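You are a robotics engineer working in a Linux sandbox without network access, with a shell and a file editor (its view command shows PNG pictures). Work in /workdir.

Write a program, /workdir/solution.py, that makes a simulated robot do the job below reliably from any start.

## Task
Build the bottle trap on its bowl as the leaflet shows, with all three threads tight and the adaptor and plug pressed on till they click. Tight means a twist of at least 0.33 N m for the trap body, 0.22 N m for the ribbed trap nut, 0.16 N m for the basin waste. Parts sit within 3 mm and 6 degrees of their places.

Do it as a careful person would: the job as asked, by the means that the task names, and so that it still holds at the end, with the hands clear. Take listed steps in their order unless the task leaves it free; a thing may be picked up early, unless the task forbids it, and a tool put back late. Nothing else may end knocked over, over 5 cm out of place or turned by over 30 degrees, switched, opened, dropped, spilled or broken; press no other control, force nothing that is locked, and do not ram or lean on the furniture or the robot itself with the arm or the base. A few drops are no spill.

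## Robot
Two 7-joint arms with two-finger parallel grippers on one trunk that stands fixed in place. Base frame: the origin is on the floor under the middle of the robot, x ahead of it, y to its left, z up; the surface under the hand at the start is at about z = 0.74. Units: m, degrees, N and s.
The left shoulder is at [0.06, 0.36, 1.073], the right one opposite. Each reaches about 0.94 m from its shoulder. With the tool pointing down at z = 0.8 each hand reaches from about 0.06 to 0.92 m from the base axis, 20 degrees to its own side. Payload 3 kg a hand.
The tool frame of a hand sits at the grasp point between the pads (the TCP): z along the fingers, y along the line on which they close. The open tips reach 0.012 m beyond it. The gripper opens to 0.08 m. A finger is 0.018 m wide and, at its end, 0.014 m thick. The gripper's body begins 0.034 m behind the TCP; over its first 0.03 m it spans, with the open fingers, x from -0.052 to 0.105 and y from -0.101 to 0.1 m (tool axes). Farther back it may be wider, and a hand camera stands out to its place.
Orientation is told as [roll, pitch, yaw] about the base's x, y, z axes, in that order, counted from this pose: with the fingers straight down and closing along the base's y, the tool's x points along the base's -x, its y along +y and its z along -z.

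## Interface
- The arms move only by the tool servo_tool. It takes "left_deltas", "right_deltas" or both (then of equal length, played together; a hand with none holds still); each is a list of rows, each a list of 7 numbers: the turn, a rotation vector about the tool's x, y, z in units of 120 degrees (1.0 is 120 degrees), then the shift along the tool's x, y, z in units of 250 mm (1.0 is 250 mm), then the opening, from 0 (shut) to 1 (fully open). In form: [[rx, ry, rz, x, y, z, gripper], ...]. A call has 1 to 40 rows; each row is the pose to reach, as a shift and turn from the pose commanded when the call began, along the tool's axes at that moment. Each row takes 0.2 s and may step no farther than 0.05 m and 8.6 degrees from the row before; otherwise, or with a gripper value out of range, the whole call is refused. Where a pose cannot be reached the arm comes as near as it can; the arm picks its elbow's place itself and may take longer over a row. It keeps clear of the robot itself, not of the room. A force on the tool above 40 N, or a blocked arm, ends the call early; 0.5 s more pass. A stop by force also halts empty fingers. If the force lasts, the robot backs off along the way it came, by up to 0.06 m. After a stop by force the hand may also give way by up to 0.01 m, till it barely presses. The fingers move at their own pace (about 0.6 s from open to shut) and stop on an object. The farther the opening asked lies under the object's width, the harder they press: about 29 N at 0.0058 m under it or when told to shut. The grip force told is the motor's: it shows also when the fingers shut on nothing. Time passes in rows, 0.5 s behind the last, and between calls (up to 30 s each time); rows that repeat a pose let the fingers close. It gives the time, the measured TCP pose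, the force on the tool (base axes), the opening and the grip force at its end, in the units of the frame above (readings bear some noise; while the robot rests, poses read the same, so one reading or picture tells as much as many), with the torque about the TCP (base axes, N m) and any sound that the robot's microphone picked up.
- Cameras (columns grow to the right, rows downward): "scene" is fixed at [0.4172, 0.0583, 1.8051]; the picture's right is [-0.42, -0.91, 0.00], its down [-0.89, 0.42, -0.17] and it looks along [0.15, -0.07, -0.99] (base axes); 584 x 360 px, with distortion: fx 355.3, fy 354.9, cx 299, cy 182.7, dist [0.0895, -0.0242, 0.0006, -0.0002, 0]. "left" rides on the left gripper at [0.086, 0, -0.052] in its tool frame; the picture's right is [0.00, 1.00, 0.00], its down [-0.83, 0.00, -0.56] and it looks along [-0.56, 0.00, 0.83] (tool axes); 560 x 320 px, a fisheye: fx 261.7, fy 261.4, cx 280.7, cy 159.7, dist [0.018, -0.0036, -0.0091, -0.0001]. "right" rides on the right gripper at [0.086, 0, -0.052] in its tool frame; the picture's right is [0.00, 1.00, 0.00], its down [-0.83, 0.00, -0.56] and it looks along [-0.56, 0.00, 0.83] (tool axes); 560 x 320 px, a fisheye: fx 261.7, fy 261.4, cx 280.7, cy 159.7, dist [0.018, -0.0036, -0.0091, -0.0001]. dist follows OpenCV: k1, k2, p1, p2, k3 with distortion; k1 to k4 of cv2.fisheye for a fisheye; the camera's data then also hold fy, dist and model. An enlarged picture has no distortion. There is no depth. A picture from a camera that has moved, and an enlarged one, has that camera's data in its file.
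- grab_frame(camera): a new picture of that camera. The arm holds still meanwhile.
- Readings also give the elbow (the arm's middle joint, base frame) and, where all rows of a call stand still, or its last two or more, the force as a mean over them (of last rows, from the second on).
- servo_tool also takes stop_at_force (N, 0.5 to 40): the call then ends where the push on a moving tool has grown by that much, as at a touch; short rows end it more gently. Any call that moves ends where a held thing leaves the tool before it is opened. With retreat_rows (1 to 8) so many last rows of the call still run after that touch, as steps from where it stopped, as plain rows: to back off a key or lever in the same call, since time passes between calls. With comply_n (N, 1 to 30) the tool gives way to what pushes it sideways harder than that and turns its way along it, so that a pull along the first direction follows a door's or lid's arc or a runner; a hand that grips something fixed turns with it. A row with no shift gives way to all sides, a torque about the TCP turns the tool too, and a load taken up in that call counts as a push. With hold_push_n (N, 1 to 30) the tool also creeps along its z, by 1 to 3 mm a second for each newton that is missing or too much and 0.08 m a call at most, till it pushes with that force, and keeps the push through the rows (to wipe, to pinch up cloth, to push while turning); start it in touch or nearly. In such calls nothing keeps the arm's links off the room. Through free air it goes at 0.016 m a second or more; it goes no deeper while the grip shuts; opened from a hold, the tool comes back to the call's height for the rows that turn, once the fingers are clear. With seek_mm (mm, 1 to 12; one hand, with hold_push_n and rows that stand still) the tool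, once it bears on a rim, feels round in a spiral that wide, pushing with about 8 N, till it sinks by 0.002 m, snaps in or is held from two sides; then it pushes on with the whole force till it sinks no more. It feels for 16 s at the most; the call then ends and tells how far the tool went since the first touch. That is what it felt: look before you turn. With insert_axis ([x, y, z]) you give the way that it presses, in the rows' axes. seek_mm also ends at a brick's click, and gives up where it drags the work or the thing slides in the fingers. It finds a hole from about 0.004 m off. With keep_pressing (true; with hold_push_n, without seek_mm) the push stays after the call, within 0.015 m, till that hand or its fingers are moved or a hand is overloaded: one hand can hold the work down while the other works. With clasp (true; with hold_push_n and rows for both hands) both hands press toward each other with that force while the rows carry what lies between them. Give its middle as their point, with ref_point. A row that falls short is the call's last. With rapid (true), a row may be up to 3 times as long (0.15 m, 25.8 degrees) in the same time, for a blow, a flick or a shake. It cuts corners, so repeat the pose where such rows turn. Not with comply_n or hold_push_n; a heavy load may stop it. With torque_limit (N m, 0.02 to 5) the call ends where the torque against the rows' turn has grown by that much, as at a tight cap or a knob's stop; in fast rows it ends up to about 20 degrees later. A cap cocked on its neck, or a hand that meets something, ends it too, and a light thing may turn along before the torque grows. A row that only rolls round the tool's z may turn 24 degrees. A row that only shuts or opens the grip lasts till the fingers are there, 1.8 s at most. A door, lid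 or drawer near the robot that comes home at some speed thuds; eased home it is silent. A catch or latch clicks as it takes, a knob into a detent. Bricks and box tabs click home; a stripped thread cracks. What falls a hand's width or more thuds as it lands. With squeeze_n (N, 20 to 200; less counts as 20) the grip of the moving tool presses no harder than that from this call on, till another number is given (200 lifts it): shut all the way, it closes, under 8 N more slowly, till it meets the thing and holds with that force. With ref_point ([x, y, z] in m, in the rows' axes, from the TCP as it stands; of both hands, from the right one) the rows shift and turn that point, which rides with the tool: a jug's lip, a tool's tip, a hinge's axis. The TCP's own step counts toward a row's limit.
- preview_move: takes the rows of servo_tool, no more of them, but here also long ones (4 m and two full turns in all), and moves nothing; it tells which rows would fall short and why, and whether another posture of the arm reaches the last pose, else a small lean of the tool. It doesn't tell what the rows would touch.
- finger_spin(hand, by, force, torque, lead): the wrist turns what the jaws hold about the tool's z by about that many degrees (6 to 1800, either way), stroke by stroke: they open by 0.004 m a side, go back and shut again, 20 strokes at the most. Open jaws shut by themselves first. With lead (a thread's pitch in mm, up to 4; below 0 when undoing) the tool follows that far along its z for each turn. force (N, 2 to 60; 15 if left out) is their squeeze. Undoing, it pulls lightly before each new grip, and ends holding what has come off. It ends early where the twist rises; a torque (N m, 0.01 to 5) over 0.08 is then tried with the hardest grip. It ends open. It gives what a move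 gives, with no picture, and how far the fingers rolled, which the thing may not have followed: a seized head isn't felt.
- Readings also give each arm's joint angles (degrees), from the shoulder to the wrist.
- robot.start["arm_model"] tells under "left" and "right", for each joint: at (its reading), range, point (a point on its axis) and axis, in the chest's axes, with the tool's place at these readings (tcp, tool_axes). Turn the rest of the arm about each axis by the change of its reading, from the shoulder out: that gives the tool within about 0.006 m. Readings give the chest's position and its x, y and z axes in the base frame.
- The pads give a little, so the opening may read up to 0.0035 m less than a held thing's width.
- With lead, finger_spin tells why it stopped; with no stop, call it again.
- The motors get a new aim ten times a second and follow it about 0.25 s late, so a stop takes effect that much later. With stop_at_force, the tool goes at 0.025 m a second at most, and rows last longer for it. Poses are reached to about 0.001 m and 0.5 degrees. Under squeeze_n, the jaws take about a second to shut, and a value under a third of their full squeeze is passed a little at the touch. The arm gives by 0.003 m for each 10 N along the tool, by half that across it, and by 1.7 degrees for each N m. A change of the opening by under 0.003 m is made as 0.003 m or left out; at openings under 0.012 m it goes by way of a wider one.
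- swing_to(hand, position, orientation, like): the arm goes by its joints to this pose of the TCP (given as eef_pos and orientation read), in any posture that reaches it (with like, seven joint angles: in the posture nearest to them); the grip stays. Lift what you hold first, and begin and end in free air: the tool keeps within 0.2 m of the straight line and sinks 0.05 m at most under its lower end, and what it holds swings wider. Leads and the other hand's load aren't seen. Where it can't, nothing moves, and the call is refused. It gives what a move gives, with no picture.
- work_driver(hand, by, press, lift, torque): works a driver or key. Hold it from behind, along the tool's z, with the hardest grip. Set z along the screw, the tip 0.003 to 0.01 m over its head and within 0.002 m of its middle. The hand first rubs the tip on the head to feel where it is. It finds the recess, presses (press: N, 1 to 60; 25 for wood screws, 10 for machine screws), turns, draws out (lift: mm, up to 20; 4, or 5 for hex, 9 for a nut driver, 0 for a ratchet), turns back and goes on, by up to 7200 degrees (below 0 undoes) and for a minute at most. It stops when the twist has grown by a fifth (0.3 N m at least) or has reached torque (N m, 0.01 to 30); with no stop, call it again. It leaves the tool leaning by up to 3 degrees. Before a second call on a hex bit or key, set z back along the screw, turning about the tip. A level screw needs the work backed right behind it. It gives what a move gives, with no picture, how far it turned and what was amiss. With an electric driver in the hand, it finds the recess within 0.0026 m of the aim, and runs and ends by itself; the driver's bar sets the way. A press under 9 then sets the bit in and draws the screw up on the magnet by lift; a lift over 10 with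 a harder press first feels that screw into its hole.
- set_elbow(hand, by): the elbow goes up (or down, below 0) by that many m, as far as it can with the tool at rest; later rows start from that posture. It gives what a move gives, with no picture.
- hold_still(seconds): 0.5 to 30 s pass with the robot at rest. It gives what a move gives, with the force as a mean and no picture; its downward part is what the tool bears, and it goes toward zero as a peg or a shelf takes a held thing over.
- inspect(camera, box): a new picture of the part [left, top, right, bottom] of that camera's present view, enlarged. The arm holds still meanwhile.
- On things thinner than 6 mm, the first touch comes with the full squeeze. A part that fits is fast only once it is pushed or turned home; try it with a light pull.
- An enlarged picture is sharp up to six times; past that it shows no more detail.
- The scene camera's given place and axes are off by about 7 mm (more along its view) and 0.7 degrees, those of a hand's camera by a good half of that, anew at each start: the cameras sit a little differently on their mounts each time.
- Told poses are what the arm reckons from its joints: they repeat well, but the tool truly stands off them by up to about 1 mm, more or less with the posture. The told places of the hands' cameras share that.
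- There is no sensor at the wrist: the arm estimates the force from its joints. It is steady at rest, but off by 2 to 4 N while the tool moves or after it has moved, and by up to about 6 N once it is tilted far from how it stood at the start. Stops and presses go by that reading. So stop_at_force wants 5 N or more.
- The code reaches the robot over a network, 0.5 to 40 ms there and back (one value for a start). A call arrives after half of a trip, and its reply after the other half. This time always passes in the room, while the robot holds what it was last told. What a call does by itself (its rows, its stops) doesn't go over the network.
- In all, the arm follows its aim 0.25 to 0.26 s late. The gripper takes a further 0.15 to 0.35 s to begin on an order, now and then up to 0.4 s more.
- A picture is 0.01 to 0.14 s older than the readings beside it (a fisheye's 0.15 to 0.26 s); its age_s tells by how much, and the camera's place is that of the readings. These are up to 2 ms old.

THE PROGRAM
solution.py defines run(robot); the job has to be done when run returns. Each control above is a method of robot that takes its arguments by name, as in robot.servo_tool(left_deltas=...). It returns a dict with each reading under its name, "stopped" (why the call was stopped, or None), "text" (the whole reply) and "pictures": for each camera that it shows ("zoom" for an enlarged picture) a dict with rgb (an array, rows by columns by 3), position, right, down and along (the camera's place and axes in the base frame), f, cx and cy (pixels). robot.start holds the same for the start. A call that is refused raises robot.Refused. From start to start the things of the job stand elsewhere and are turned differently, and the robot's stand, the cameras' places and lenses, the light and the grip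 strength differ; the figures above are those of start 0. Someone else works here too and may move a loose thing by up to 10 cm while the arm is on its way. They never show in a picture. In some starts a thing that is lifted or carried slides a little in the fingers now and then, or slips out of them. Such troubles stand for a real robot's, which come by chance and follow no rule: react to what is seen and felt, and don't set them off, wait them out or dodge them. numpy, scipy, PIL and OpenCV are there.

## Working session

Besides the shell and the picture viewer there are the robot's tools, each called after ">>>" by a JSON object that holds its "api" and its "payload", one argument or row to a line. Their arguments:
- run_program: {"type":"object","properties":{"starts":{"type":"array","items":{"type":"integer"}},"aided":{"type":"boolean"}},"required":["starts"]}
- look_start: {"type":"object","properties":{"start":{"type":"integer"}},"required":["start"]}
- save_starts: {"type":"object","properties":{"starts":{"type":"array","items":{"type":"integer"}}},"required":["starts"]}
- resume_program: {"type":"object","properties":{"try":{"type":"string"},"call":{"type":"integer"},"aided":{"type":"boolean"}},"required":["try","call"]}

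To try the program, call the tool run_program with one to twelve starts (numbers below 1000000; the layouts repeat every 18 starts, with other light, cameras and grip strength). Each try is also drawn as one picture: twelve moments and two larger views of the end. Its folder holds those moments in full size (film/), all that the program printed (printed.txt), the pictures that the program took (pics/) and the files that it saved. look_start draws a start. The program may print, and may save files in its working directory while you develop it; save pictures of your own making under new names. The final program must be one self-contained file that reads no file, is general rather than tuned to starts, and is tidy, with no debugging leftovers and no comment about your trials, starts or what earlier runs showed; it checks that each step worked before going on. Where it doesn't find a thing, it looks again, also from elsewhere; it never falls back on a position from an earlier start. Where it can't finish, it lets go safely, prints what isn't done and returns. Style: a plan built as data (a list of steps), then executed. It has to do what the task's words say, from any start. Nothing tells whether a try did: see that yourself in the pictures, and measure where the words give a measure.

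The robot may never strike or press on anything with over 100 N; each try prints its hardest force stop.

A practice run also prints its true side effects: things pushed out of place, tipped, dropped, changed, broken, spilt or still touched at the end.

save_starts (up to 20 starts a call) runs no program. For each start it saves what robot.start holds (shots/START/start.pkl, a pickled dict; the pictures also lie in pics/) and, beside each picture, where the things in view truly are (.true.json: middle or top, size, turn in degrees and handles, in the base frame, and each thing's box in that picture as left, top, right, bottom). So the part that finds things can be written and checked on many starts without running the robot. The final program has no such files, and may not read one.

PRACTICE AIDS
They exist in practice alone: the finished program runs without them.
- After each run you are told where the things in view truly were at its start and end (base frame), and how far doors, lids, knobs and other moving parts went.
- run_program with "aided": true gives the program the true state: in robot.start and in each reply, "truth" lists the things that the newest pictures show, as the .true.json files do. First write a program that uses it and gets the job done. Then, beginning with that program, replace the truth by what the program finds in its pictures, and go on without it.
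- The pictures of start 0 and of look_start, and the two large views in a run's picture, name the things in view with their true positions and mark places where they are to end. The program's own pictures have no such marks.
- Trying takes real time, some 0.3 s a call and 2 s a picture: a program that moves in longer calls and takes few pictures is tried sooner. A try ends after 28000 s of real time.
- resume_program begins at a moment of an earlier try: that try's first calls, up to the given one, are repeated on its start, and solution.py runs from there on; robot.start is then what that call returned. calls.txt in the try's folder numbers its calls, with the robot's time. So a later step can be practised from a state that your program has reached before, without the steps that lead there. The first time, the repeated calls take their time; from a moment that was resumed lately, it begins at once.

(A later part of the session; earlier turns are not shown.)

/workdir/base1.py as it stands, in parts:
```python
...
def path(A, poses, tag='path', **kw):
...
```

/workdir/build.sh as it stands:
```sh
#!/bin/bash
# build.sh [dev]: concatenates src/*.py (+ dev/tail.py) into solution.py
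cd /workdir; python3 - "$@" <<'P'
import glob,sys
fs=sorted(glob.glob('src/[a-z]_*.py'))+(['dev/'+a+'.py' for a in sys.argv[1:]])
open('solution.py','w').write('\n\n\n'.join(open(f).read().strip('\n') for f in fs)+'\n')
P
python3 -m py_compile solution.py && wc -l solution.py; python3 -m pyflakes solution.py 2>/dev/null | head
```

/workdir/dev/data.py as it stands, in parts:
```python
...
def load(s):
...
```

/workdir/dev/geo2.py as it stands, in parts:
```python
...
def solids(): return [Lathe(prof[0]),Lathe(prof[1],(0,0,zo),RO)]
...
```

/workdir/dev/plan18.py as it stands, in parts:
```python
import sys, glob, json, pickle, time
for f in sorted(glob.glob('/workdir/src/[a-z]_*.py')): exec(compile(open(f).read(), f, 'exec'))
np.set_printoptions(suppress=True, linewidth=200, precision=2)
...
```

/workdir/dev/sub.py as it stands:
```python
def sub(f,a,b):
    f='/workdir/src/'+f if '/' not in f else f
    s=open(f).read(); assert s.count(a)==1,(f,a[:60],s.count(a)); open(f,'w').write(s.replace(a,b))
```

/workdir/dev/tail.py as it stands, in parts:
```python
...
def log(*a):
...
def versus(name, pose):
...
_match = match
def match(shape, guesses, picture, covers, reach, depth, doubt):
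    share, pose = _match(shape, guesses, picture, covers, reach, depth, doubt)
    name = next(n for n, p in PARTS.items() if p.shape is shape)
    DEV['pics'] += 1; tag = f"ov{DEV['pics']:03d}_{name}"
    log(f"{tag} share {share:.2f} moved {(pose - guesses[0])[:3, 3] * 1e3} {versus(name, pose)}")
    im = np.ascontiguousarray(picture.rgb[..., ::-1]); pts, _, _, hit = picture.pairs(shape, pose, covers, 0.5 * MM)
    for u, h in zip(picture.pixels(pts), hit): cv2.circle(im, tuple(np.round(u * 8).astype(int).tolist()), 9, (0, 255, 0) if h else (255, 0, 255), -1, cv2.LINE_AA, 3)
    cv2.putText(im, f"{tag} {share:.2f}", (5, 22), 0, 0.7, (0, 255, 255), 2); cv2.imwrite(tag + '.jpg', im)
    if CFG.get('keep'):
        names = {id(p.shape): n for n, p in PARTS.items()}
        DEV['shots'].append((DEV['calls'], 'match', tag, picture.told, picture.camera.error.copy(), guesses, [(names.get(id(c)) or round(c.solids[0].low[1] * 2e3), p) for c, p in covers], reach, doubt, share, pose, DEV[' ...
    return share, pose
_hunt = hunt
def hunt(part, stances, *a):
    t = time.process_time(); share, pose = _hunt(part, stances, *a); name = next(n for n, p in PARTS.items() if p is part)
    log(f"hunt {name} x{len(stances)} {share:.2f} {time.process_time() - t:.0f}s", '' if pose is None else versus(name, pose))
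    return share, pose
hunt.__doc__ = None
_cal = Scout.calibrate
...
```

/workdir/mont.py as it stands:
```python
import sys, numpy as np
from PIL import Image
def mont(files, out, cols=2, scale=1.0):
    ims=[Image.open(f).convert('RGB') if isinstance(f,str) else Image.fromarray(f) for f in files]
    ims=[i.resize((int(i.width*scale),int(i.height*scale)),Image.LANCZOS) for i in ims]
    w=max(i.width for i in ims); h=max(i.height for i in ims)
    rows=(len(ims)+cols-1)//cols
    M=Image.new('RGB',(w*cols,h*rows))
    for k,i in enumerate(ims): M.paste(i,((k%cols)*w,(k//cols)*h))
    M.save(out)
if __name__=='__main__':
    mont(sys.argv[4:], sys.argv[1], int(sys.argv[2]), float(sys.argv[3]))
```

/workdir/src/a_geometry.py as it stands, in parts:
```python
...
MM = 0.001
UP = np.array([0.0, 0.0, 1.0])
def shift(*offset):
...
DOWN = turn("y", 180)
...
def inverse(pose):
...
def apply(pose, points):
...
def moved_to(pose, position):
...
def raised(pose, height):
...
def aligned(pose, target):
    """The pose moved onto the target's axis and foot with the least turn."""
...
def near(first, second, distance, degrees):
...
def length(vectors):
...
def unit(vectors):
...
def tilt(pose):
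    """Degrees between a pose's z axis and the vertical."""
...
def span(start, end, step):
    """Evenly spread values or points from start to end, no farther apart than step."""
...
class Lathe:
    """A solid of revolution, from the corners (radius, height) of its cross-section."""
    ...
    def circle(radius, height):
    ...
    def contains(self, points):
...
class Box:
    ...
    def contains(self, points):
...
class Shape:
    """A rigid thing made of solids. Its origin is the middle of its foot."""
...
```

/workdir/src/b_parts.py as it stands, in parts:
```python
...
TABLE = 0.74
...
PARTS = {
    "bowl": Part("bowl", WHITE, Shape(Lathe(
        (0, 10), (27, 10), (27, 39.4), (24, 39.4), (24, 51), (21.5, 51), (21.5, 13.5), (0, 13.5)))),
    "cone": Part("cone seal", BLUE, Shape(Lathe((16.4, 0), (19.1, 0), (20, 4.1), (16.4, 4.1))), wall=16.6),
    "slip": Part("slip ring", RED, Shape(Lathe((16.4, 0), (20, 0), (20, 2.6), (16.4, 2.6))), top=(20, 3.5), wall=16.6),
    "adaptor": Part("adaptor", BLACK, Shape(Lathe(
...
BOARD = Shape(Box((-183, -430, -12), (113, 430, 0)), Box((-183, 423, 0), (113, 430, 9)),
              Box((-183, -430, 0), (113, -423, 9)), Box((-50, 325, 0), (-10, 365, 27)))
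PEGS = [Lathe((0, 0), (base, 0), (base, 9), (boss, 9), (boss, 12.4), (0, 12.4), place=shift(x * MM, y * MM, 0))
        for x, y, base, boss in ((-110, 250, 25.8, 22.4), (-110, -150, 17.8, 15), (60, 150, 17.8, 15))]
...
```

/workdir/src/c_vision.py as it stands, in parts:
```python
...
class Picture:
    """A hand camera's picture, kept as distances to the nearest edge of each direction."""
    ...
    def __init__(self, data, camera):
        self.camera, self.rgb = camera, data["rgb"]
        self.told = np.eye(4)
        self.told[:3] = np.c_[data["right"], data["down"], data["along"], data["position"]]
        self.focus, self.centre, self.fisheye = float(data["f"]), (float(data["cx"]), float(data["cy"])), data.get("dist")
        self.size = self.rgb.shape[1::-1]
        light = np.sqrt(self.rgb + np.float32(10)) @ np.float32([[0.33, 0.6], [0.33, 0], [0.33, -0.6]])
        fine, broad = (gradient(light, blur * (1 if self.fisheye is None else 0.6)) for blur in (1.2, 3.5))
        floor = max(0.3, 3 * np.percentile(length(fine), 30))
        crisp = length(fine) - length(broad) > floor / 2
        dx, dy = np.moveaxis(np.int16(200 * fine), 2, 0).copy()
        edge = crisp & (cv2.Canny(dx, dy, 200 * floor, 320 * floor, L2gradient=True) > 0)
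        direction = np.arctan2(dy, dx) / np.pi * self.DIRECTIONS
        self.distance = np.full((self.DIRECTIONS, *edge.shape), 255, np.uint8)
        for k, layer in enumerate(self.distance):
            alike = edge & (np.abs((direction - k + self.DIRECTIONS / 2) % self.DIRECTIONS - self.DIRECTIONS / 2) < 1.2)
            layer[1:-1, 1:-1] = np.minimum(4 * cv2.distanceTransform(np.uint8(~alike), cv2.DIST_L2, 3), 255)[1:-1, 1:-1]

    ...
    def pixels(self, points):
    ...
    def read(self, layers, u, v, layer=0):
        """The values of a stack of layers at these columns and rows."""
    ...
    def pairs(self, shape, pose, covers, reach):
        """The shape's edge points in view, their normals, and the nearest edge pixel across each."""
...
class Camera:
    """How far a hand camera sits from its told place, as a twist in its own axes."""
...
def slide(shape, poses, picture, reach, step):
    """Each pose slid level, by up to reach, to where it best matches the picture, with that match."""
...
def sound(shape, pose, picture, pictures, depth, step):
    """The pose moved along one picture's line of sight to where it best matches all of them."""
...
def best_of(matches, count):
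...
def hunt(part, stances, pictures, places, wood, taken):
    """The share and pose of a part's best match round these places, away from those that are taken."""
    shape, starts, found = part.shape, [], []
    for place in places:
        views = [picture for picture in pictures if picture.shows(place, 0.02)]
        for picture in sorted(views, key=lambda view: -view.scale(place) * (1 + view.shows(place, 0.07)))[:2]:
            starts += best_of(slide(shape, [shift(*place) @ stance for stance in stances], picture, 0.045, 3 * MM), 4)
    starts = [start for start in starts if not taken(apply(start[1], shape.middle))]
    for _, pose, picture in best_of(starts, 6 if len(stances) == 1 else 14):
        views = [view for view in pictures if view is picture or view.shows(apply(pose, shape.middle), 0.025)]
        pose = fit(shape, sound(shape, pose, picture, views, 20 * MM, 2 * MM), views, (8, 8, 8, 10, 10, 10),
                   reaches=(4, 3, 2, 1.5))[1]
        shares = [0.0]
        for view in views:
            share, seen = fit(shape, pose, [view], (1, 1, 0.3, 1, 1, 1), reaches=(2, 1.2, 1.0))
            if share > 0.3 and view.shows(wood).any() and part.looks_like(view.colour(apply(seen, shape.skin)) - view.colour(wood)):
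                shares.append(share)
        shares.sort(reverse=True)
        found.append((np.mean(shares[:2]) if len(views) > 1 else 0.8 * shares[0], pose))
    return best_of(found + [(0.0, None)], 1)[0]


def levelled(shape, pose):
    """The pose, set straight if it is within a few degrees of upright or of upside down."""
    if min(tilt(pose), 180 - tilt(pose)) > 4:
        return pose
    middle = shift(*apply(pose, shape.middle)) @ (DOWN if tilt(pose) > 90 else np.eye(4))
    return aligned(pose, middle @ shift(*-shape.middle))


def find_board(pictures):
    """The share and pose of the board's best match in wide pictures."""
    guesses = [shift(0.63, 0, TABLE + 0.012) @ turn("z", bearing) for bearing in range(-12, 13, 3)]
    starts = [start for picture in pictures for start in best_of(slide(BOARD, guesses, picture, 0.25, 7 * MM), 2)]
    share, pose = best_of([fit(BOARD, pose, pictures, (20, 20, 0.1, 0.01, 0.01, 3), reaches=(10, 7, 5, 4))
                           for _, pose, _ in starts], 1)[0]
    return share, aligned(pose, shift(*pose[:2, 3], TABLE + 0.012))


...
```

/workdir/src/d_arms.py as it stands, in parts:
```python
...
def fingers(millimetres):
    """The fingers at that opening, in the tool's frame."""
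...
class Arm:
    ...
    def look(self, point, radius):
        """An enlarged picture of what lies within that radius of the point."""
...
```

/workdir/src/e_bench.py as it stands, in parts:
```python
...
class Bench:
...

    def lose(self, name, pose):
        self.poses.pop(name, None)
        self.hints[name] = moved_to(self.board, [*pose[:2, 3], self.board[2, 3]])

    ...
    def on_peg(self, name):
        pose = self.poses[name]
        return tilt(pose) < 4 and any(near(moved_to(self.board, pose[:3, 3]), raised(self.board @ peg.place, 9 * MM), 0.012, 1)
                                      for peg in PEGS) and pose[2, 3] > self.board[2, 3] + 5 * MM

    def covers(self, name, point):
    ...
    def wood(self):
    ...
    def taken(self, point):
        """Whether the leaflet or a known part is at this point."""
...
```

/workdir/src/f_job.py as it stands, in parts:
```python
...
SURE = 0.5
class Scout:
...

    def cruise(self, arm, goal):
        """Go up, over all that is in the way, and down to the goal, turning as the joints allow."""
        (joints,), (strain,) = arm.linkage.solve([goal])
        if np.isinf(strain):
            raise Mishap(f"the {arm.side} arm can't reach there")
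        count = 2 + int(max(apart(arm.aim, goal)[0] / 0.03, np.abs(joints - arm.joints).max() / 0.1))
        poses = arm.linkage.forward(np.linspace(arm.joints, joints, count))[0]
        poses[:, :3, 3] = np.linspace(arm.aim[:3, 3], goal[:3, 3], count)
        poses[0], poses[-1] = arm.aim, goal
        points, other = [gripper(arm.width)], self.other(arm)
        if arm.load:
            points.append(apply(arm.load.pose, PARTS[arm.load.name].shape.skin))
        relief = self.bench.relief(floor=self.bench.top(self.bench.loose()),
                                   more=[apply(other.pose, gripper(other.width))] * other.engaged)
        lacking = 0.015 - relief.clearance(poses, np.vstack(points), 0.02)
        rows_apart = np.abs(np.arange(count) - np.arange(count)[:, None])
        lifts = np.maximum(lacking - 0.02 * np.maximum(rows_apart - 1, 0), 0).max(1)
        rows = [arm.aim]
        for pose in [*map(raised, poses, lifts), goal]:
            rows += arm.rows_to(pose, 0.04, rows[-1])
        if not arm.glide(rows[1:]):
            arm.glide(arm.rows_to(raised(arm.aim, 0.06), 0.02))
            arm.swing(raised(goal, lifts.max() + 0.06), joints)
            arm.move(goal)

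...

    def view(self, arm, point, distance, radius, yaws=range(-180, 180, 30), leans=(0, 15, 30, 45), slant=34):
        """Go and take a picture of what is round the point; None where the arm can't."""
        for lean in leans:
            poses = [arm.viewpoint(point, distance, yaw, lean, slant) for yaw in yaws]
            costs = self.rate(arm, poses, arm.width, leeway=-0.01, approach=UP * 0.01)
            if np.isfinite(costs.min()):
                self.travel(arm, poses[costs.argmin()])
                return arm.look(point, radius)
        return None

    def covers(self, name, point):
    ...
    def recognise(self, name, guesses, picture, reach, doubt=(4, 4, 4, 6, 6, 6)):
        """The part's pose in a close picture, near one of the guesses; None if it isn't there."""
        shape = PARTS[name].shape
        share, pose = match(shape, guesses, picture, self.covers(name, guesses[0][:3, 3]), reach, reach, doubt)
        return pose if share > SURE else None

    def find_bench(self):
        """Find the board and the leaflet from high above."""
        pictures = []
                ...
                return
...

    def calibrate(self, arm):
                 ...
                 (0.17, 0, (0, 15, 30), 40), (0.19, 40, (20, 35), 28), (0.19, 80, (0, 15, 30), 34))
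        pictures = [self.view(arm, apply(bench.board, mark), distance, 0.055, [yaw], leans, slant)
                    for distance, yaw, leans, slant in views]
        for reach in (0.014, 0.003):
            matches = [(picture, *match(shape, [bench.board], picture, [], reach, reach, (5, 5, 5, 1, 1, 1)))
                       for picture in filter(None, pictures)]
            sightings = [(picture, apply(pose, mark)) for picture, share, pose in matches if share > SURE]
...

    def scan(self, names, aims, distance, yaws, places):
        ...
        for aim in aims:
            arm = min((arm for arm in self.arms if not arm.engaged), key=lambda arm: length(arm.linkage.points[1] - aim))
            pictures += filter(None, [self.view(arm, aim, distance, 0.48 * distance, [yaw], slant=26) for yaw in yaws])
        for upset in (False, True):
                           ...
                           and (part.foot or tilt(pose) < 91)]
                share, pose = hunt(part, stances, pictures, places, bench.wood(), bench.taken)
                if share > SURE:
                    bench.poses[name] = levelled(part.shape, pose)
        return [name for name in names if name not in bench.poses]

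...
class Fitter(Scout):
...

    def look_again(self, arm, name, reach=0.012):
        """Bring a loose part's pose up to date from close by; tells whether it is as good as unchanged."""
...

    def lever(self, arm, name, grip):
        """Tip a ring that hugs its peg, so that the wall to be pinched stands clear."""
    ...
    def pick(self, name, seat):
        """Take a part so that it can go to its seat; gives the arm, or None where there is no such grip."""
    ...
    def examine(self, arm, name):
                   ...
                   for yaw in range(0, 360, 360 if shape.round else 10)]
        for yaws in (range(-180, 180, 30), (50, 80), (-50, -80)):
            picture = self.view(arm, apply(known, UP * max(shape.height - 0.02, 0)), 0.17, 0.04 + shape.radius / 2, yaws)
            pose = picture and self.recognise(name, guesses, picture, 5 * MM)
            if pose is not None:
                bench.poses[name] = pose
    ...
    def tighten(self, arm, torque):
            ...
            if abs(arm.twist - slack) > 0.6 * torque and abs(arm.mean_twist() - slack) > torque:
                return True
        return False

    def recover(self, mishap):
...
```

>>> {"api": "run_program", "payload": {
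  "starts": [0],
  "aided": true
}}

```text
start 0: the program ran to its end; ended at 140 s after 57 calls; force stops 0; side effects: none; picture: runs/027_start0/film.png
truly, at the start (base frame, m): bowl seal middle [0.573, 0.25, 0.763], turned -90.0 degrees; dip tube middle [0.592, -0.042, 0.776], turned -77.0 degrees; inlet pipe middle [0.672, 0.113, 0.796], turned -77.0 degrees; cone seal middle [0.573, -0.15, 0.763], turned -90.0 degrees; slip ring middle [0.743, 0.15, 0.763], turned -90.0 degrees; trap body middle [0.637, -0.354, 0.778], turned -26.0 degrees; ribbed trap nut middle [0.769, -0.125, 0.762], turned -84.0 degrees; waste adaptor middle [0.654, -0.247, 0.77], turned 133.0 degrees; basin waste middle [0.753, 0.272, 0.776], turned -96.0 degrees; click plug middle [0.551, 0.383, 0.769], turned 106.0 degrees; trap bowl middle [0.683, 0.0, 0.778], turned -90.0 degrees; bottle trap board middle [0.648, 0.0, 0.759], turned -90.0 degrees
truly, at the end (base frame, m): bowl seal middle [0.573, 0.25, 0.763], turned -90.0 degrees; dip tube middle [0.592, -0.042, 0.776], turned -77.0 degrees; inlet pipe middle [0.672, 0.113, 0.796], turned -77.0 degrees; cone seal middle [0.573, -0.15, 0.763], turned -90.0 degrees; slip ring middle [0.743, 0.15, 0.763], turned -90.0 degrees; trap body middle [0.637, -0.354, 0.778], turned -26.0 degrees; ribbed trap nut middle [0.769, -0.125, 0.762], turned -84.0 degrees; waste adaptor middle [0.654, -0.247, 0.77], turned 133.0 degrees; basin waste middle [0.753, 0.272, 0.776], turned -96.0 degrees; click plug middle [0.551, 0.383, 0.769], turned 106.0 degrees
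While trying to put the bowl seal on the bowl: there is no way to take the bowl seal.
While trying to put the bowl seal on the bowl: there is no way to take the bowl seal.
MISHAP put the bowl seal on the bowl there is no way to take the bowl seal
stopped early
```

```bash
cd /workdir; cut -c1-200 runs/027_start0/log.txt | grep -v '  \. ' ; grep '  \. ' runs/027_start0/log.txt | cut -c1-150 | head -12
```

```text
[0 0s] === 0 find the board and the parts (try 0) real 0s cpu 0s
[17 30s] ov001_bowl share 0.78 moved [-1.3  0.   0.2] err [-3.9  1.7 -0.3] tilt 1/0 true [683.   0. 778.] yaw -90.0 ft [0.752, 0.804]
[17 30s] ov002_bowl share 0.78 moved [ 2.9  2.  -0.3] err [ 0.5  3.8 -0.8] tilt 0/0 true [683.   0. 778.] yaw -90.0 ft [0.752, 0.804]
[17 30s] ov003_bowl share 0.79 moved [-1.3  1.4  0.1] err [-3.5  3.  -0.4] tilt 0/0 true [683.   0. 778.] yaw -90.0 ft [0.752, 0.804]
[17 30s] ov004_bowl share 0.73 moved [-2.2 -0.9  0.2] err [-4.5  0.9 -0.3] tilt 0/0 true [683.   0. 778.] yaw -90.0 ft [0.752, 0.804]
[17 30s] ov005_bowl share 0.82 moved [-2.1 -3.9 -1.2] err [-4.4 -2.2 -1.7] tilt 0/0 true [683.   0. 778.] yaw -90.0 ft [0.752, 0.804]
[17 30s] ov006_bowl share 0.78 moved [ 0.3 -6.4  0. ] err [-2.1 -4.6 -0.5] tilt 0/0 true [683.   0. 778.] yaw -90.0 ft [0.752, 0.804]
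[17 30s] ov007_bowl share 0.78 moved [ 0.3  0.1 -0.6] err [-0.  -0.3 -1.1] tilt 0/0 true [683.   0. 778.] yaw -90.0 ft [0.752, 0.804]
[17 30s] ov008_bowl share 0.79 moved [ 0.3 -0.6 -1.6] err [ 0.2 -0.9 -2.1] tilt 0/0 true [683.   0. 778.] yaw -90.0 ft [0.752, 0.804]
[17 30s] ov009_bowl share 0.78 moved [-0.7 -0.  -0.7] err [-0.7 -0.5 -1.2] tilt 0/0 true [683.   0. 778.] yaw -90.0 ft [0.752, 0.804]
[17 30s] ov010_bowl share 0.75 moved [ 0.1  0.1 -0.9] err [-0.  -0.2 -1.4] tilt 0/0 true [683.   0. 778.] yaw -90.0 ft [0.752, 0.804]
[17 30s] ov011_bowl share 0.82 moved [-0.2 -0.1 -0.5] err [-0.3 -0.5 -1. ] tilt 0/0 true [683.   0. 778.] yaw -90.0 ft [0.752, 0.804]
[17 30s] ov012_bowl share 0.77 moved [-0.2  0.3 -1.4] err [-0.3 -0.1 -1.9] tilt 0/0 true [683.   0. 778.] yaw -90.0 ft [0.752, 0.804]
[17 30s] calibrated right [-2.5  2.9  2.5  0.3 -0.2  0. ] err [-0.2 -0.4 -0.5] tilt 0/0 true [683.   0. 778.] yaw -90.0 ft [0.752, 0.804] leaflet [855.6 -83.2 740. ] [0.936, -0.086, 0.873]
[30 59s] ov013_bowl share 0.65 moved [ 0.3  1.5 -7.4] err [ 0.1  1.2 -7.9] tilt 0/0 true [683.   0. 778.] yaw -90.0 ft [0.752, 0.804]
[30 59s] ov014_bowl share 0.79 moved [3.7 5.1 9.5] err [3.5 4.8 9. ] tilt 0/0 true [683.   0. 778.] yaw -90.0 ft [0.752, 0.804]
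[30 59s] ov015_bowl share 0.59 moved [-1.6  4.9  5.2] err [-1.7  5.   4.7] tilt 1/0 true [683.   0. 778.] yaw -90.0 ft [0.752, 0.804]
[30 59s] ov016_bowl share 0.77 moved [-4.2  4.   9.6] err [-4.5  3.7  9.1] tilt 0/0 true [683.   0. 778.] yaw -90.0 ft [0.752, 0.804]
[30 59s] ov017_bowl share 0.85 moved [-8.1  1.6  7.4] err [-8.4  1.2  6.9] tilt 0/0 true [683.   0. 778.] yaw -90.0 ft [0.752, 0.804]
[30 59s] ov018_bowl share 0.52 moved [-0.6 -1.4  2. ] err [-0.9 -1.7  1.5] tilt 0/0 true [683.   0. 778.] yaw -90.0 ft [0.752, 0.804]
[30 59s] ov019_bowl share 0.46 moved [ 4.6 -1.9 -5.4] err [ 4.6 -2.6 -5.9] tilt 0/0 true [683.   0. 778.] yaw -90.0 ft [0.752, 0.804]
[30 59s] ov020_bowl share 0.74 moved [0.4 0.5 5.2] err [0.3 0.3 4.7] tilt 1/0 true [683.   0. 778.] yaw -90.0 ft [0.752, 0.804]
[30 59s] ov021_bowl share 0.80 moved [-1.6  0.9  3.9] err [-1.9  1.2  3.4] tilt 2/0 true [683.   0. 778.] yaw -90.0 ft [0.752, 0.804]
[30 59s] ov022_bowl share 0.76 moved [-1.4  0.9  5.2] err [-1.7  0.5  4.7] tilt 0/0 true [683.   0. 778.] yaw -90.0 ft [0.752, 0.804]
[30 59s] ov023_bowl share 0.84 moved [0.5 0.6 4.1] err [-0.5 -0.   3.6] tilt 2/0 true [683.   0. 778.] yaw -90.0 ft [0.752, 0.804]
[30 59s] ov024_bowl share 0.65 moved [1.2 0.6 1.1] err [ 1.2 -0.1  0.6] tilt 0/0 true [683.   0. 778.] yaw -90.0 ft [0.752, 0.804]
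[30 59s] calibrated left [-1.4 -0.1 11.3 -0.   0.1 -0.1] err [ 0.4 -0.6 -0.5] tilt 0/0 true [683.   0. 778.] yaw -90.0 ft [0.752, 0.804] leaflet [855.6 -83.2 740. ] [0.936, -0.086, 0.873]
[43 83s] hunt cone x1 0.86 0s err [-0.9 -1.  -1.8] tilt 1/0 true [ 573. -150.  763.] yaw -90.0 ft [0.761, 0.766]
[43 83s] hunt slip x1 0.56 0s err [ 4.7 -2.  -1.8] tilt 1/0 true [743. 150. 763.] yaw -90.0 ft [0.761, 0.765]
[43 83s] hunt adaptor x1 0.64 1s err [-1.6 -1.9 -2.1] tilt 1/0 true [ 654. -247.  770.] yaw 133.0 ft [0.752, 0.788]
[43 83s] hunt seal x1 0.64 0s err [ 2.9 -1.3 -3.8] tilt 1/0 true [573. 250. 763.] yaw -90.0 ft [0.761, 0.765]
[43 83s] hunt pipe x1 0.71 0s err [ 1.8 -1.   0.8] tilt 0/0 true [672. 113. 796.] yaw -77.0 ft [0.752, 0.84]
[43 83s] hunt body x48 0.47 11s err [-1.4 -1.4 -0.5] tilt 93/92 true [ 637. -354.  778.] yaw -26.0 ft [0.742, 0.813]
[43 83s] hunt dip x1 0.66 0s err [-0.9 -1.6  0.1] tilt 1/0 true [592. -42. 776.] yaw -77.0 ft [0.752, 0.8]
[43 83s] hunt waste x1 0.73 0s err [ 3.3 -0.7  0.8] tilt 1/0 true [753. 272. 776.] yaw -96.0 ft [0.752, 0.8]
[43 83s] hunt nut x1 0.66 0s err [-0.9 -2.7 -2.6] tilt 1/0 true [ 769. -125.  762.] yaw -84.0 ft [0.752, 0.772]
[43 83s] hunt plug x1 0.47 0s err [ 2.9 -0.4 -3. ] tilt 1/0 true [551. 383. 769.] yaw 106.0 ft [0.752, 0.786]
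[43 83s] hunt body x192 0.17 35s err [ 51.7 337.3   9.3] tilt 20/92 true [ 637. -354.  778.] yaw -26.0 ft [0.742, 0.813]
[43 83s] hunt plug x74 0.46 8s err [ 3.3 -0.3 -3.1] tilt 2/0 true [551. 383. 769.] yaw 106.0 ft [0.752, 0.786]
[57 140s] hunt body x48 0.46 8s err [ 0.  -2.1 -2.7] tilt 92/92 true [ 637. -354.  778.] yaw -26.0 ft [0.742, 0.813]
[57 140s] hunt plug x1 0.59 0s err [1.3 1.4 0. ] tilt 3/0 true [551. 383. 769.] yaw 106.0 ft [0.752, 0.786]
[57 140s] hunt body x192 0.46 28s err [ 0.  -2.1 -2.7] tilt 92/92 true [ 637. -354.  778.] yaw -26.0 ft [0.742, 0.813]
[57 140s] === 1 put the bowl seal on the bowl (try 0) real 276s cpu 100s
[57 140s] choose seal None
[57 140s] choose seal None
[57 140s] MISHAP there is no way to take the bowl seal
[57 140s] === 1 put the bowl seal on the bowl (try 1) real 277s cpu 101s
[57 140s] choose seal None
[57 140s] choose seal None
[57 140s] MISHAP there is no way to take the bowl seal
[57 140s] === 1 put the bowl seal on the bowl (try 2) real 278s cpu 102s
[57 140s] choose seal None
[57 140s] choose seal None
[57 140s] MISHAP there is no way to take the bowl seal
[57 140s] END real 279s cpu 103s
[1 2s]   . l servo8 [ 449.8  279.8 1149.7] [ 0.2  9.9 -0.1] w80.0 F[0.6 0.1 0. ] Tz-0.02 q7 8 
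[3 5s]   . r servo11 [ 450.3 -280.6 1149.6] [0.  9.9 0. ] w80.0 F[ 1.4 -0.8 -0.1] Tz0.01 q7 12 
[5 9s]   . l servo13 [ 359.8  560.  1149.7] [-0.1 -0.2 30. ] w80.0 F[-1.  -0.8 -0.7] Tz0.11 q7 4 
[6 13s]   . r servo16 [ 675.    -1.7 1030.4] [ 0.   0.3 30.2] w80.0 F[ 0.  -1.3  0.8] Tz0.08 q7 2 
[8 17s]   . r servo17 [667.8  17.1 902.6] [ -0.1   0.  -49.7] w80.0 F[ 2.9  0.4 -2. ] Tz0.01 q7 79 
[10 20s]   . r servo13 [616.5 -20.6 880.9] [ 20.3 -22.6 -13.8] w80.0 F[ 0.3  0.2 -2.1] Tz0.24 q7 53 
[12 24s]   . r servo13 [660.5  -9.7 875.2] [ 0.1 -0.1 30.5] w80.0 F[ 3.2 -1.  -0.3] Tz0.01 q7 7 
[14 27s]   . r servo12 [645.9 -20.8 904.8] [-12.9 -15.   72. ] w80.0 F[ 1.9  1.1 -1.9] Tz0.17 q7 -24 
[16 30s]   . r servo14 [688.1 -17.1 902.5] [ -0.1   0.1 110.2] w80.0 F[ 1.1  0.2 -0.4] Tz0.02 q7 -69 
[18 36s]   . r servo26 [ 360.3 -560.5 1149.5] [ -0.1   0.  -29.9] w80.0 F[ 2.7  0.5 -0.8] Tz0.12 q7 -3 
[19 42s]   . l servo25 [ 676.9    2.6 1030.2] [  0.1  -0.3 -30.2] w80.0 F[-0.6 -0.1  0.2] Tz0.08 q7 6 
[21 46s]   . l servo19 [690.3  18.4 902.8] [   0.    -0.2 -110. ] w80.0 F[-0.4  0.5 -0.2] Tz-0.04 q7 -69 
```

```bash
cd /workdir; python3 mont.py view/a.png 3 0.6 runs/027_start0/ov01[3-8]_bowl.jpg
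```

```text
(no output)
```

View /workdir/view/a.png

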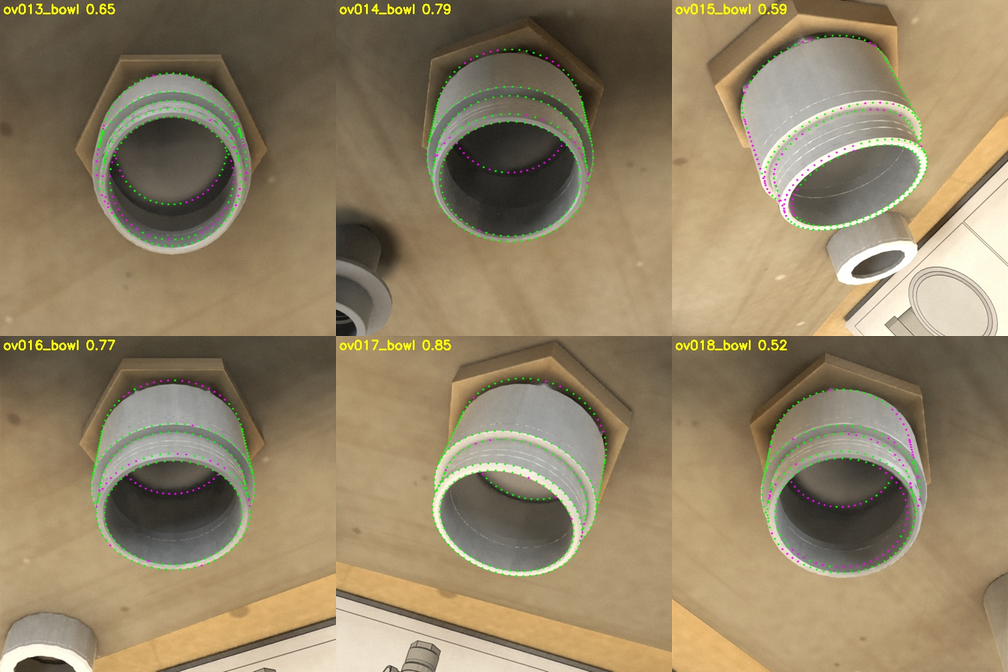

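```bash
cd /workdir; python3 - <<'E'
exec(open('/workdir/dev/sub.py').read())
sub('c_vision.py','''def match(shape, guesses, picture, covers, reach, depth, doubt):
    """The share and pose of the shape's best match near these guesses in one close picture."""
    starts = [sound(shape, pose, picture, [picture], depth, MM)
              for _, pose, _ in best_of(slide(shape, guesses, picture, reach, 1.5 * MM), 4)]
''','''def match(shape, guesses, picture, covers, reach, doubt):
    """The share and pose of the shape's best match within reach of these guesses in one close picture."""
    sight = unit(apply(guesses[0], shape.middle) - picture.pose[:3, 3])
    poses = [shift(*depth * sight) @ pose for pose in guesses for depth in span(-reach, reach, 4 * MM)]
    starts = [sound(shape, pose, picture, [picture], 3 * MM, MM)
              for _, pose, _ in best_of(slide(shape, poses, picture, reach, 1.5 * MM), 5)]
''')
sub('c_vision.py','''    """The share and pose of a part's best match round these places, away from those that are taken."""''','''    """Where a part may be round these places, away from those that are taken: shares and poses, the best first."""''')
sub('c_vision.py','''        found.append((np.mean(shares[:2]) if len(views) > 1 else 0.8 * shares[0], pose))
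    return best_of(found + [(0.0, None)], 1)[0]
''','''        found.append((np.mean(shares[:2]) if len(views) > 1 else 0.8 * shares[0], pose))
    found = best_of(found, len(found))
    middles = [apply(pose, shape.middle) for _, pose in found]
    return [find for k, find in enumerate(found) if all(length(middles[k] - middle) > 0.02 for middle in middles[:k])]
''')
s=open('src/c_vision.py').read(); i=s.index('def levelled('); j=s.index('def find_board('); open('src/c_vision.py','w').write(s[:i]+s[j:])
sub('e_bench.py','''    def lose(self, name, pose):''','''    def note(self, name, pose):
        """Take down a loose part's pose. One that stands straight is set level on what is under it."""
        shape = PARTS[name].shape
        if min(tilt(pose), 180 - tilt(pose)) < 4:
            x, y, z = apply(pose, shape.middle)
            ground = self.ground(np.array([x, y, z])) + shape.height / 2
            middle = shift(x, y, ground if abs(ground - z) < 6 * MM else z) @ (DOWN if tilt(pose) > 90 else np.eye(4))
            pose = aligned(pose, middle @ shift(*-shape.middle))
        self.poses[name] = pose

    def ground(self, point):
        """The height of the peg, the board or the table under a point."""
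        local = apply(inverse(self.board), point)[:2]
        if any(length(local - peg.place[:2, 3]) < 0.012 for peg in PEGS):
            return self.board[2, 3] + 9 * MM
        return self.board[2, 3] if BOARD.solids[0].contains(np.r_[local, -MM]) else TABLE

    def lose(self, name, pose):''')
sub('e_bench.py','''        pose = self.poses[name]
        return tilt(pose) < 4 and any(near(moved_to(self.board, pose[:3, 3]), raised(self.board @ peg.place, 9 * MM), 0.012, 1)
                                      for peg in PEGS) and pose[2, 3] > self.board[2, 3] + 5 * MM
''','''        return tilt(self.poses[name]) < 4 and self.ground(self.middle(name)) > self.board[2, 3]
''')
sub('f_job.py','picture, self.covers(name, guesses[0][:3, 3]), reach, reach, doubt)','picture, self.covers(name, guesses[0][:3, 3]), reach, doubt)')
sub('f_job.py','''        for reach in (0.014, 0.003):
            matches = [(picture, *match(shape, [bench.board], picture, [], reach, reach, (5, 5, 5, 1, 1, 1)))''','''        for reach in (0.018, 0.006):
            matches = [(picture, *match(shape, [bench.board], picture, [], reach, (5, 5, 5, 1, 1, 1)))''')
sub('f_job.py','''                share, pose = hunt(part, stances, pictures, places, bench.wood(), bench.taken)
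                if share > SURE:
                    bench.poses[name] = levelled(part.shape, pose)
''','''                for share, pose in hunt(part, stances, pictures, places, bench.wood(), bench.taken)[:2]:
                    if share > 0.3 and name not in bench.poses:
                        bench.note(name, pose)
                        if share < 0.6 or tilt(pose) > 4:
                            self.confirm(name)
''')
sub('f_job.py','''            arm = min((arm for arm in self.arms if not arm.engaged), key=lambda arm: length(arm.linkage.points[1] - aim))
            pictures += filter(None, [self.view(arm, aim, distance, 0.48 * distance, [yaw], slant=26) for yaw in yaws])''','''            pictures += filter(None, [self.view(self.nearest(aim), aim, distance, 0.48 * distance, [yaw], slant=26)
                                      for yaw in yaws])''')
sub('f_job.py','''    def cruise(self''','''    def nearest(self, point):
        return min(self.arms, key=lambda arm: length(arm.linkage.points[1] - point) + arm.engaged)

    def cruise(self''')
s=open('src/f_job.py').read(); i=s.index('    def look_again('); j=s.index('    def lever('); s=s[:i]+s[j:]
s=s.replace('''    def find_bench(self):''','''    def look_again(self, arm, name):
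        """Bring a loose part's pose up to date from close by; tells whether it is about where it was."""
        bench, known = self.bench, self.bench.poses[name]
        pose = self.recognise(name, [known], arm.look(bench.middle(name), PARTS[name].shape.radius + 0.02), 0.012)
        if pose is None:
            bench.lose(name, known)
            return False
        bench.note(name, pose)
        return near(known, bench.poses[name], 0.012, 12)

    def confirm(self, name):
        middle = self.bench.middle(name)
        if self.face(self.nearest(middle), middle, 0.14 + PARTS[name].shape.radius):
            self.look_again(self.nearest(middle), name)

    def find_bench(self):''')
open('src/f_job.py','w').write(s)
sub('f_job.py','''    def view(self, arm, point, distance, radius, yaws=range(-180, 180, 30), leans=(0, 15, 30, 45), slant=34):
        """Go and take a picture of what is round the point; None where the arm can't."""
''','''    def face(self, arm, point, distance, yaws=range(-180, 180, 30), leans=(0, 15, 30, 45), slant=34):
        """Bring the arm's camera to that distance from the point; tells whether it could."""
''')
sub('f_job.py','''                return arm.look(point, radius)
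        return None
''','''                return True
        return False
''')
sub('f_job.py','''        pictures = [self.view(arm, apply(bench.board, mark), distance, 0.055, [yaw], leans, slant)
                    for distance, yaw, leans, slant in views]''','''        pictures = [arm.look(apply(bench.board, mark), 0.055) for distance, yaw, leans, slant in views
                    if self.face(arm, apply(bench.board, mark), distance, [yaw], leans, slant)]''')
sub('f_job.py','for picture in filter(None, pictures)]','for picture in pictures]')
sub('f_job.py','''            pictures += filter(None, [self.view(self.nearest(aim), aim, distance, 0.48 * distance, [yaw], slant=26)
                                      for yaw in yaws])''','''            arm = self.nearest(aim)
            pictures += [arm.look(aim, 0.48 * distance) for yaw in yaws if self.face(arm, aim, distance, [yaw], slant=26)]''')
sub('f_job.py','''            picture = self.view(arm, apply(known, UP * max(shape.height - 0.02, 0)), 0.17, 0.04 + shape.radius / 2, yaws)
            pose = picture and self.recognise(name, guesses, picture, 5 * MM)
''','''            if not self.face(arm, point, 0.17, yaws):
                continue
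            pose = self.recognise(name, guesses, arm.look(point, 0.04 + shape.radius / 2), 4 * MM)
''')
sub('f_job.py','''        for yaws in (range(-180, 180, 30), (50, 80), (-50, -80)):''','''        point = apply(known, UP * max(shape.height - 0.02, 0))
        for yaws in (range(-180, 180, 30), (50, 80), (-50, -80)):''')
t='/workdir/dev/tail.py'
sub(t,'''covers, reach, depth, doubt):
    share, pose = _match(shape, guesses, picture, covers, reach, depth, doubt)''','''covers, reach, doubt):
    share, pose = _match(shape, guesses, picture, covers, reach, doubt)''')
sub(t,'''share, pose = _hunt(part, stances, *a); name''','''found = _hunt(part, stances, *a); share, pose = (found + [(0, None)])[0]; name''')
sub(t,'''versus(name, pose))
    return share, pose
hunt.__doc__ = None''','''versus(name, pose), [round(f[0], 2) for f in found[1:3]])
    return found''')
E
cat > dev/replay.py <<'E'
import sys, glob, json, pickle, time
for f in sorted(glob.glob('/workdir/src/[a-z]_*.py')): exec(compile(open(f).read(), f, 'exec'))
sys.path[:0]=['/workdir']; from mont import mont
np.set_printoptions(suppress=True, linewidth=200, precision=1)
def shots(run):
    S=pickle.load(open(f'/workdir/runs/{run}/shots.pkl','rb')); return [s for s in S if s[1]!='match'], [s for s in S if s[1]=='match']
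def picture(s, error=None):
    d=dict(s[2]); d['rgb']=cv2.imdecode(d['rgb'],1); return Picture(d, Camera(s[3].copy() if error is None else error))
def records(run, pick=lambda tag: True):
    P,M=shots(run)
    for _,_,tag,told,error,guesses,covers,reach,doubt,share,pose,t in M:
        if not pick(tag): continue
        s=[s for s in P if np.allclose(s[2]['position'],told[:3,3],atol=1e-6) and np.allclose(s[2]['along'],told[:3,2],atol=1e-6)][-1]
        yield tag, tag.split('_')[1], picture(s,error), guesses, [(PARTS[c].shape if isinstance(c,str) else fingers(c),p) for c,p in covers], reach, doubt, share, pose, t
def err(name,pose,t): return (apply(pose, PARTS[name].shape.middle+[.014*(name=='body'),0,0])-t['centre'])*1e3 if t else None
def draw(pic, shape, pose, covers=(), text='', edges=False):
    im=pic.rgb.copy()
    if edges: im[pic.distance.min(0)==0]=(0,255,255)
    pts,_,_,hit=pic.pairs(shape,pose,covers,.5*MM)
    for u,h in zip(pic.pixels(pts),hit): cv2.circle(im,tuple(np.round(u*8).astype(int).tolist()),9,(0,255,0) if h else (255,0,255),-1,cv2.LINE_AA,3)
    cv2.putText(im,text,(5,22),0,.7,(255,255,0),2); return im
E
cat > dev/r1.py <<'E'
exec(open('/workdir/dev/replay.py').read())
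R=list(records('027_start0'))
for lo,fl in ((10,13.5),(12,13.5),(13,13.5),(13,15),(13,12)):
    S=Shape(Lathe((0,lo),(27,lo),(27,39.4),(24,39.4),(24,51),(21.5,51),(21.5,fl),(0,fl)))
    out=[match(S,g,p,c,.018,d) for tag,n,p,g,c,reach,d,share,pose,t in R[:6]+R[12:18]]
    print(lo,fl,' '.join('%.2f'%o[0] for o in out), np.mean([o[0] for o in out]).round(3))
for (q,pose),r in zip(out,R[:6]+R[12:18]): print(q.round(2), (apply(pose,UP*.026)-[.683,0,.778])@r[2].pose[:3,:3]*1e3)
E
time python3 dev/r1.py
```

```text
10 13.5 0.78 0.78 0.79 0.75 0.82 0.78 0.81 0.80 0.90 0.78 0.87 0.79 0.803
12 13.5 0.77 0.84 0.79 0.82 0.84 0.82 0.82 0.85 0.91 0.85 0.90 0.84 0.838
13 13.5 0.76 0.83 0.78 0.81 0.85 0.84 0.82 0.84 0.90 0.83 0.90 0.82 0.831
13 15 0.76 0.83 0.78 0.82 0.85 0.83 0.81 0.83 0.90 0.84 0.88 0.83 0.83
13 12 0.81 0.88 0.78 0.86 0.86 0.89 0.87 0.89 0.90 0.91 0.90 0.89 0.872
0.81 [ 3.4 -2.1 -2. ]
0.88 [ 2.9 -2.5 -1.8]
0.78 [ 2.6 -2.6 -2.7]
0.86 [ 3.  -2.8 -2.3]
0.86 [ 3.5 -2.7 -2.4]
0.89 [ 3.5 -3.  -2.4]
0.87 [  1.1   1.8 -10.2]
0.89 [  1.6   0.7 -11.1]
0.9 [  1.7   0.9 -11.5]
0.91 [  0.9   0.7 -11.2]
0.9 [  0.7   0.7 -10.8]
0.89 [  0.5   0.3 -11.8]
real	0m7.586s
user	0m7.649s
sys	0m0.220s
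```

```bash
cd /workdir; python3 - <<'E'
exec(open('/workdir/dev/sub.py').read())
sub('b_parts.py','''Shape(Lathe(
        (0, 10), (27, 10), (27, 39.4), (24, 39.4), (24, 51), (21.5, 51), (21.5, 13.5), (0, 13.5)))),''','''Shape(Lathe((21.5, 12), (27, 12.5), (27, 39.4), (24, 39.4), (24, 51), (21.5, 51)))),''')
E
./build.sh tail
cat > dev/lg.sh <<'E'
#!/bin/bash
# lg.sh run [from-step] [width]: log without moves
awk -v s="${2:-0}" '/=== /{on=($4>=s)} on' /workdir/runs/$1/log.txt | grep -v '  \. ' | grep -v '_bowl share.*XX' | sed 's/ true \[.*//' | cut -c1-${3:-170}
E
chmod +x dev/lg.sh
```

```text
1591 solution.py
```

>>> {"api": "run_program", "payload": {
  "starts": [0,4],
  "aided": true
}}

```text
start 0: the program ran to its end; ended at 251 s after 118 calls; force stops 0; side effects: none; picture: runs/028_start0/film.png
truly, at the start (base frame, m): bowl seal middle [0.573, 0.25, 0.763], turned -90.0 degrees; dip tube middle [0.592, -0.042, 0.776], turned -77.0 degrees; inlet pipe middle [0.672, 0.113, 0.796], turned -77.0 degrees; cone seal middle [0.573, -0.15, 0.763], turned -90.0 degrees; slip ring middle [0.743, 0.15, 0.763], turned -90.0 degrees; trap body middle [0.637, -0.354, 0.778], turned -26.0 degrees; ribbed trap nut middle [0.769, -0.125, 0.762], turned -84.0 degrees; waste adaptor middle [0.654, -0.247, 0.77], turned 133.0 degrees; basin waste middle [0.753, 0.272, 0.776], turned -96.0 degrees; click plug middle [0.551, 0.383, 0.769], turned 106.0 degrees; trap bowl middle [0.683, 0.0, 0.778], turned -90.0 degrees; bottle trap board middle [0.648, 0.0, 0.759], turned -90.0 degrees
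truly, at the end (base frame, m): bowl seal middle [0.684, 0.0, 0.794], turned -76.0 degrees; dip tube middle [0.684, 0.0, 0.796], turned -76.0 degrees; inlet pipe middle [0.672, 0.113, 0.796], turned -77.0 degrees; cone seal middle [0.573, -0.15, 0.763], turned -90.0 degrees; slip ring middle [0.743, 0.15, 0.763], turned -90.0 degrees; trap body middle [0.67, -0.004, 0.84], turned -163.0 degrees; ribbed trap nut middle [0.769, -0.125, 0.762], turned -84.0 degrees; waste adaptor middle [0.654, -0.247, 0.77], turned 133.0 degrees; basin waste middle [0.753, 0.272, 0.776], turned -96.0 degrees; click plug middle [0.551, 0.383, 0.769], turned 106.0 degrees; trap bowl middle [0.684, 0.0, 0.778], turned -90.0 degrees; bottle trap board middle [0.648, 0.0, 0.759], turned -90.0 degrees; bottle trap leaflet middle [0.936, -0.086, 0.873], turned -93.0 degrees; mosaic border board middle [0.607, 0.0, 0.55], turned -90.0 degrees
truly, parts that move: bench leaf turns from 0 (shut) to 90 (open) degrees: -0 at the start, -0 to -0 on the way, -0 at the end
While trying to put the bowl seal on the bowl: the bowl seal caught on its way down.
stopped early

start 4: the program ran to its end; ended at 324 s after 138 calls; force stops 0; side effects: bt body is still touched; picture: runs/028_start4/film.png
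truly, at the start (base frame, m): bowl seal middle [0.423, 0.2, 0.763], turned -90.0 degrees; dip tube middle [0.385, -0.021, 0.776], turned -88.0 degrees; inlet pipe middle [0.498, 0.043, 0.796], turned 136.0 degrees; cone seal middle [0.423, -0.2, 0.763], turned -90.0 degrees; slip ring middle [0.593, 0.1, 0.763], turned -90.0 degrees; trap body middle [0.558, -0.349, 0.778], turned 77.0 degrees; ribbed trap nut middle [0.658, -0.097, 0.758], turned 126.0 degrees; waste adaptor middle [0.391, -0.373, 0.77], turned 61.0 degrees; basin waste middle [0.515, 0.179, 0.776], turned -105.0 degrees; click plug middle [0.551, 0.312, 0.769], turned 38.0 degrees; bottle trap leaflet middle [0.8, -0.05, 0.873], turned -90.0 degrees; trap bowl middle [0.533, -0.05, 0.778], turned -90.0 degrees; bottle trap board middle [0.498, -0.05, 0.759], turned -90.0 degrees
truly, at the end (base frame, m): bowl seal middle [0.533, -0.051, 0.794], turned -87.0 degrees; dip tube middle [0.533, -0.05, 0.796], turned -99.0 degrees; inlet pipe middle [0.498, 0.043, 0.796], turned 136.0 degrees; cone seal middle [0.423, -0.2, 0.763], turned -90.0 degrees; slip ring middle [0.593, 0.1, 0.763], turned -90.0 degrees; trap body middle [0.531, -0.062, 0.874], turned -91.0 degrees; ribbed trap nut middle [0.658, -0.097, 0.758], turned 126.0 degrees; waste adaptor middle [0.391, -0.373, 0.77], turned 61.0 degrees; basin waste middle [0.515, 0.179, 0.776], turned -105.0 degrees; click plug middle [0.551, 0.312, 0.769], turned 38.0 degrees; trap bowl middle [0.533, -0.05, 0.778], turned -91.0 degrees; bottle trap board middle [0.498, -0.05, 0.759], turned -90.0 degrees; bottle trap leaflet middle [0.8, -0.05, 0.873], turned -90.0 degrees; mosaic border board middle [0.457, -0.05, 0.55], turned -90.0 degrees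; white and blue tile middle [0.345, 0.15, 0.557], turned 180.0 degrees; cream and green tile middle [0.345, -0.25, 0.557], turned 180.0 degrees
While trying to put the dip tube on the bowl: the fingers missed the dip tube.
While trying to put the trap body on the bowl: the trap body caught on its way down.
MISHAP put the trap body on the bowl the trap body caught on its way down
stopped early
```

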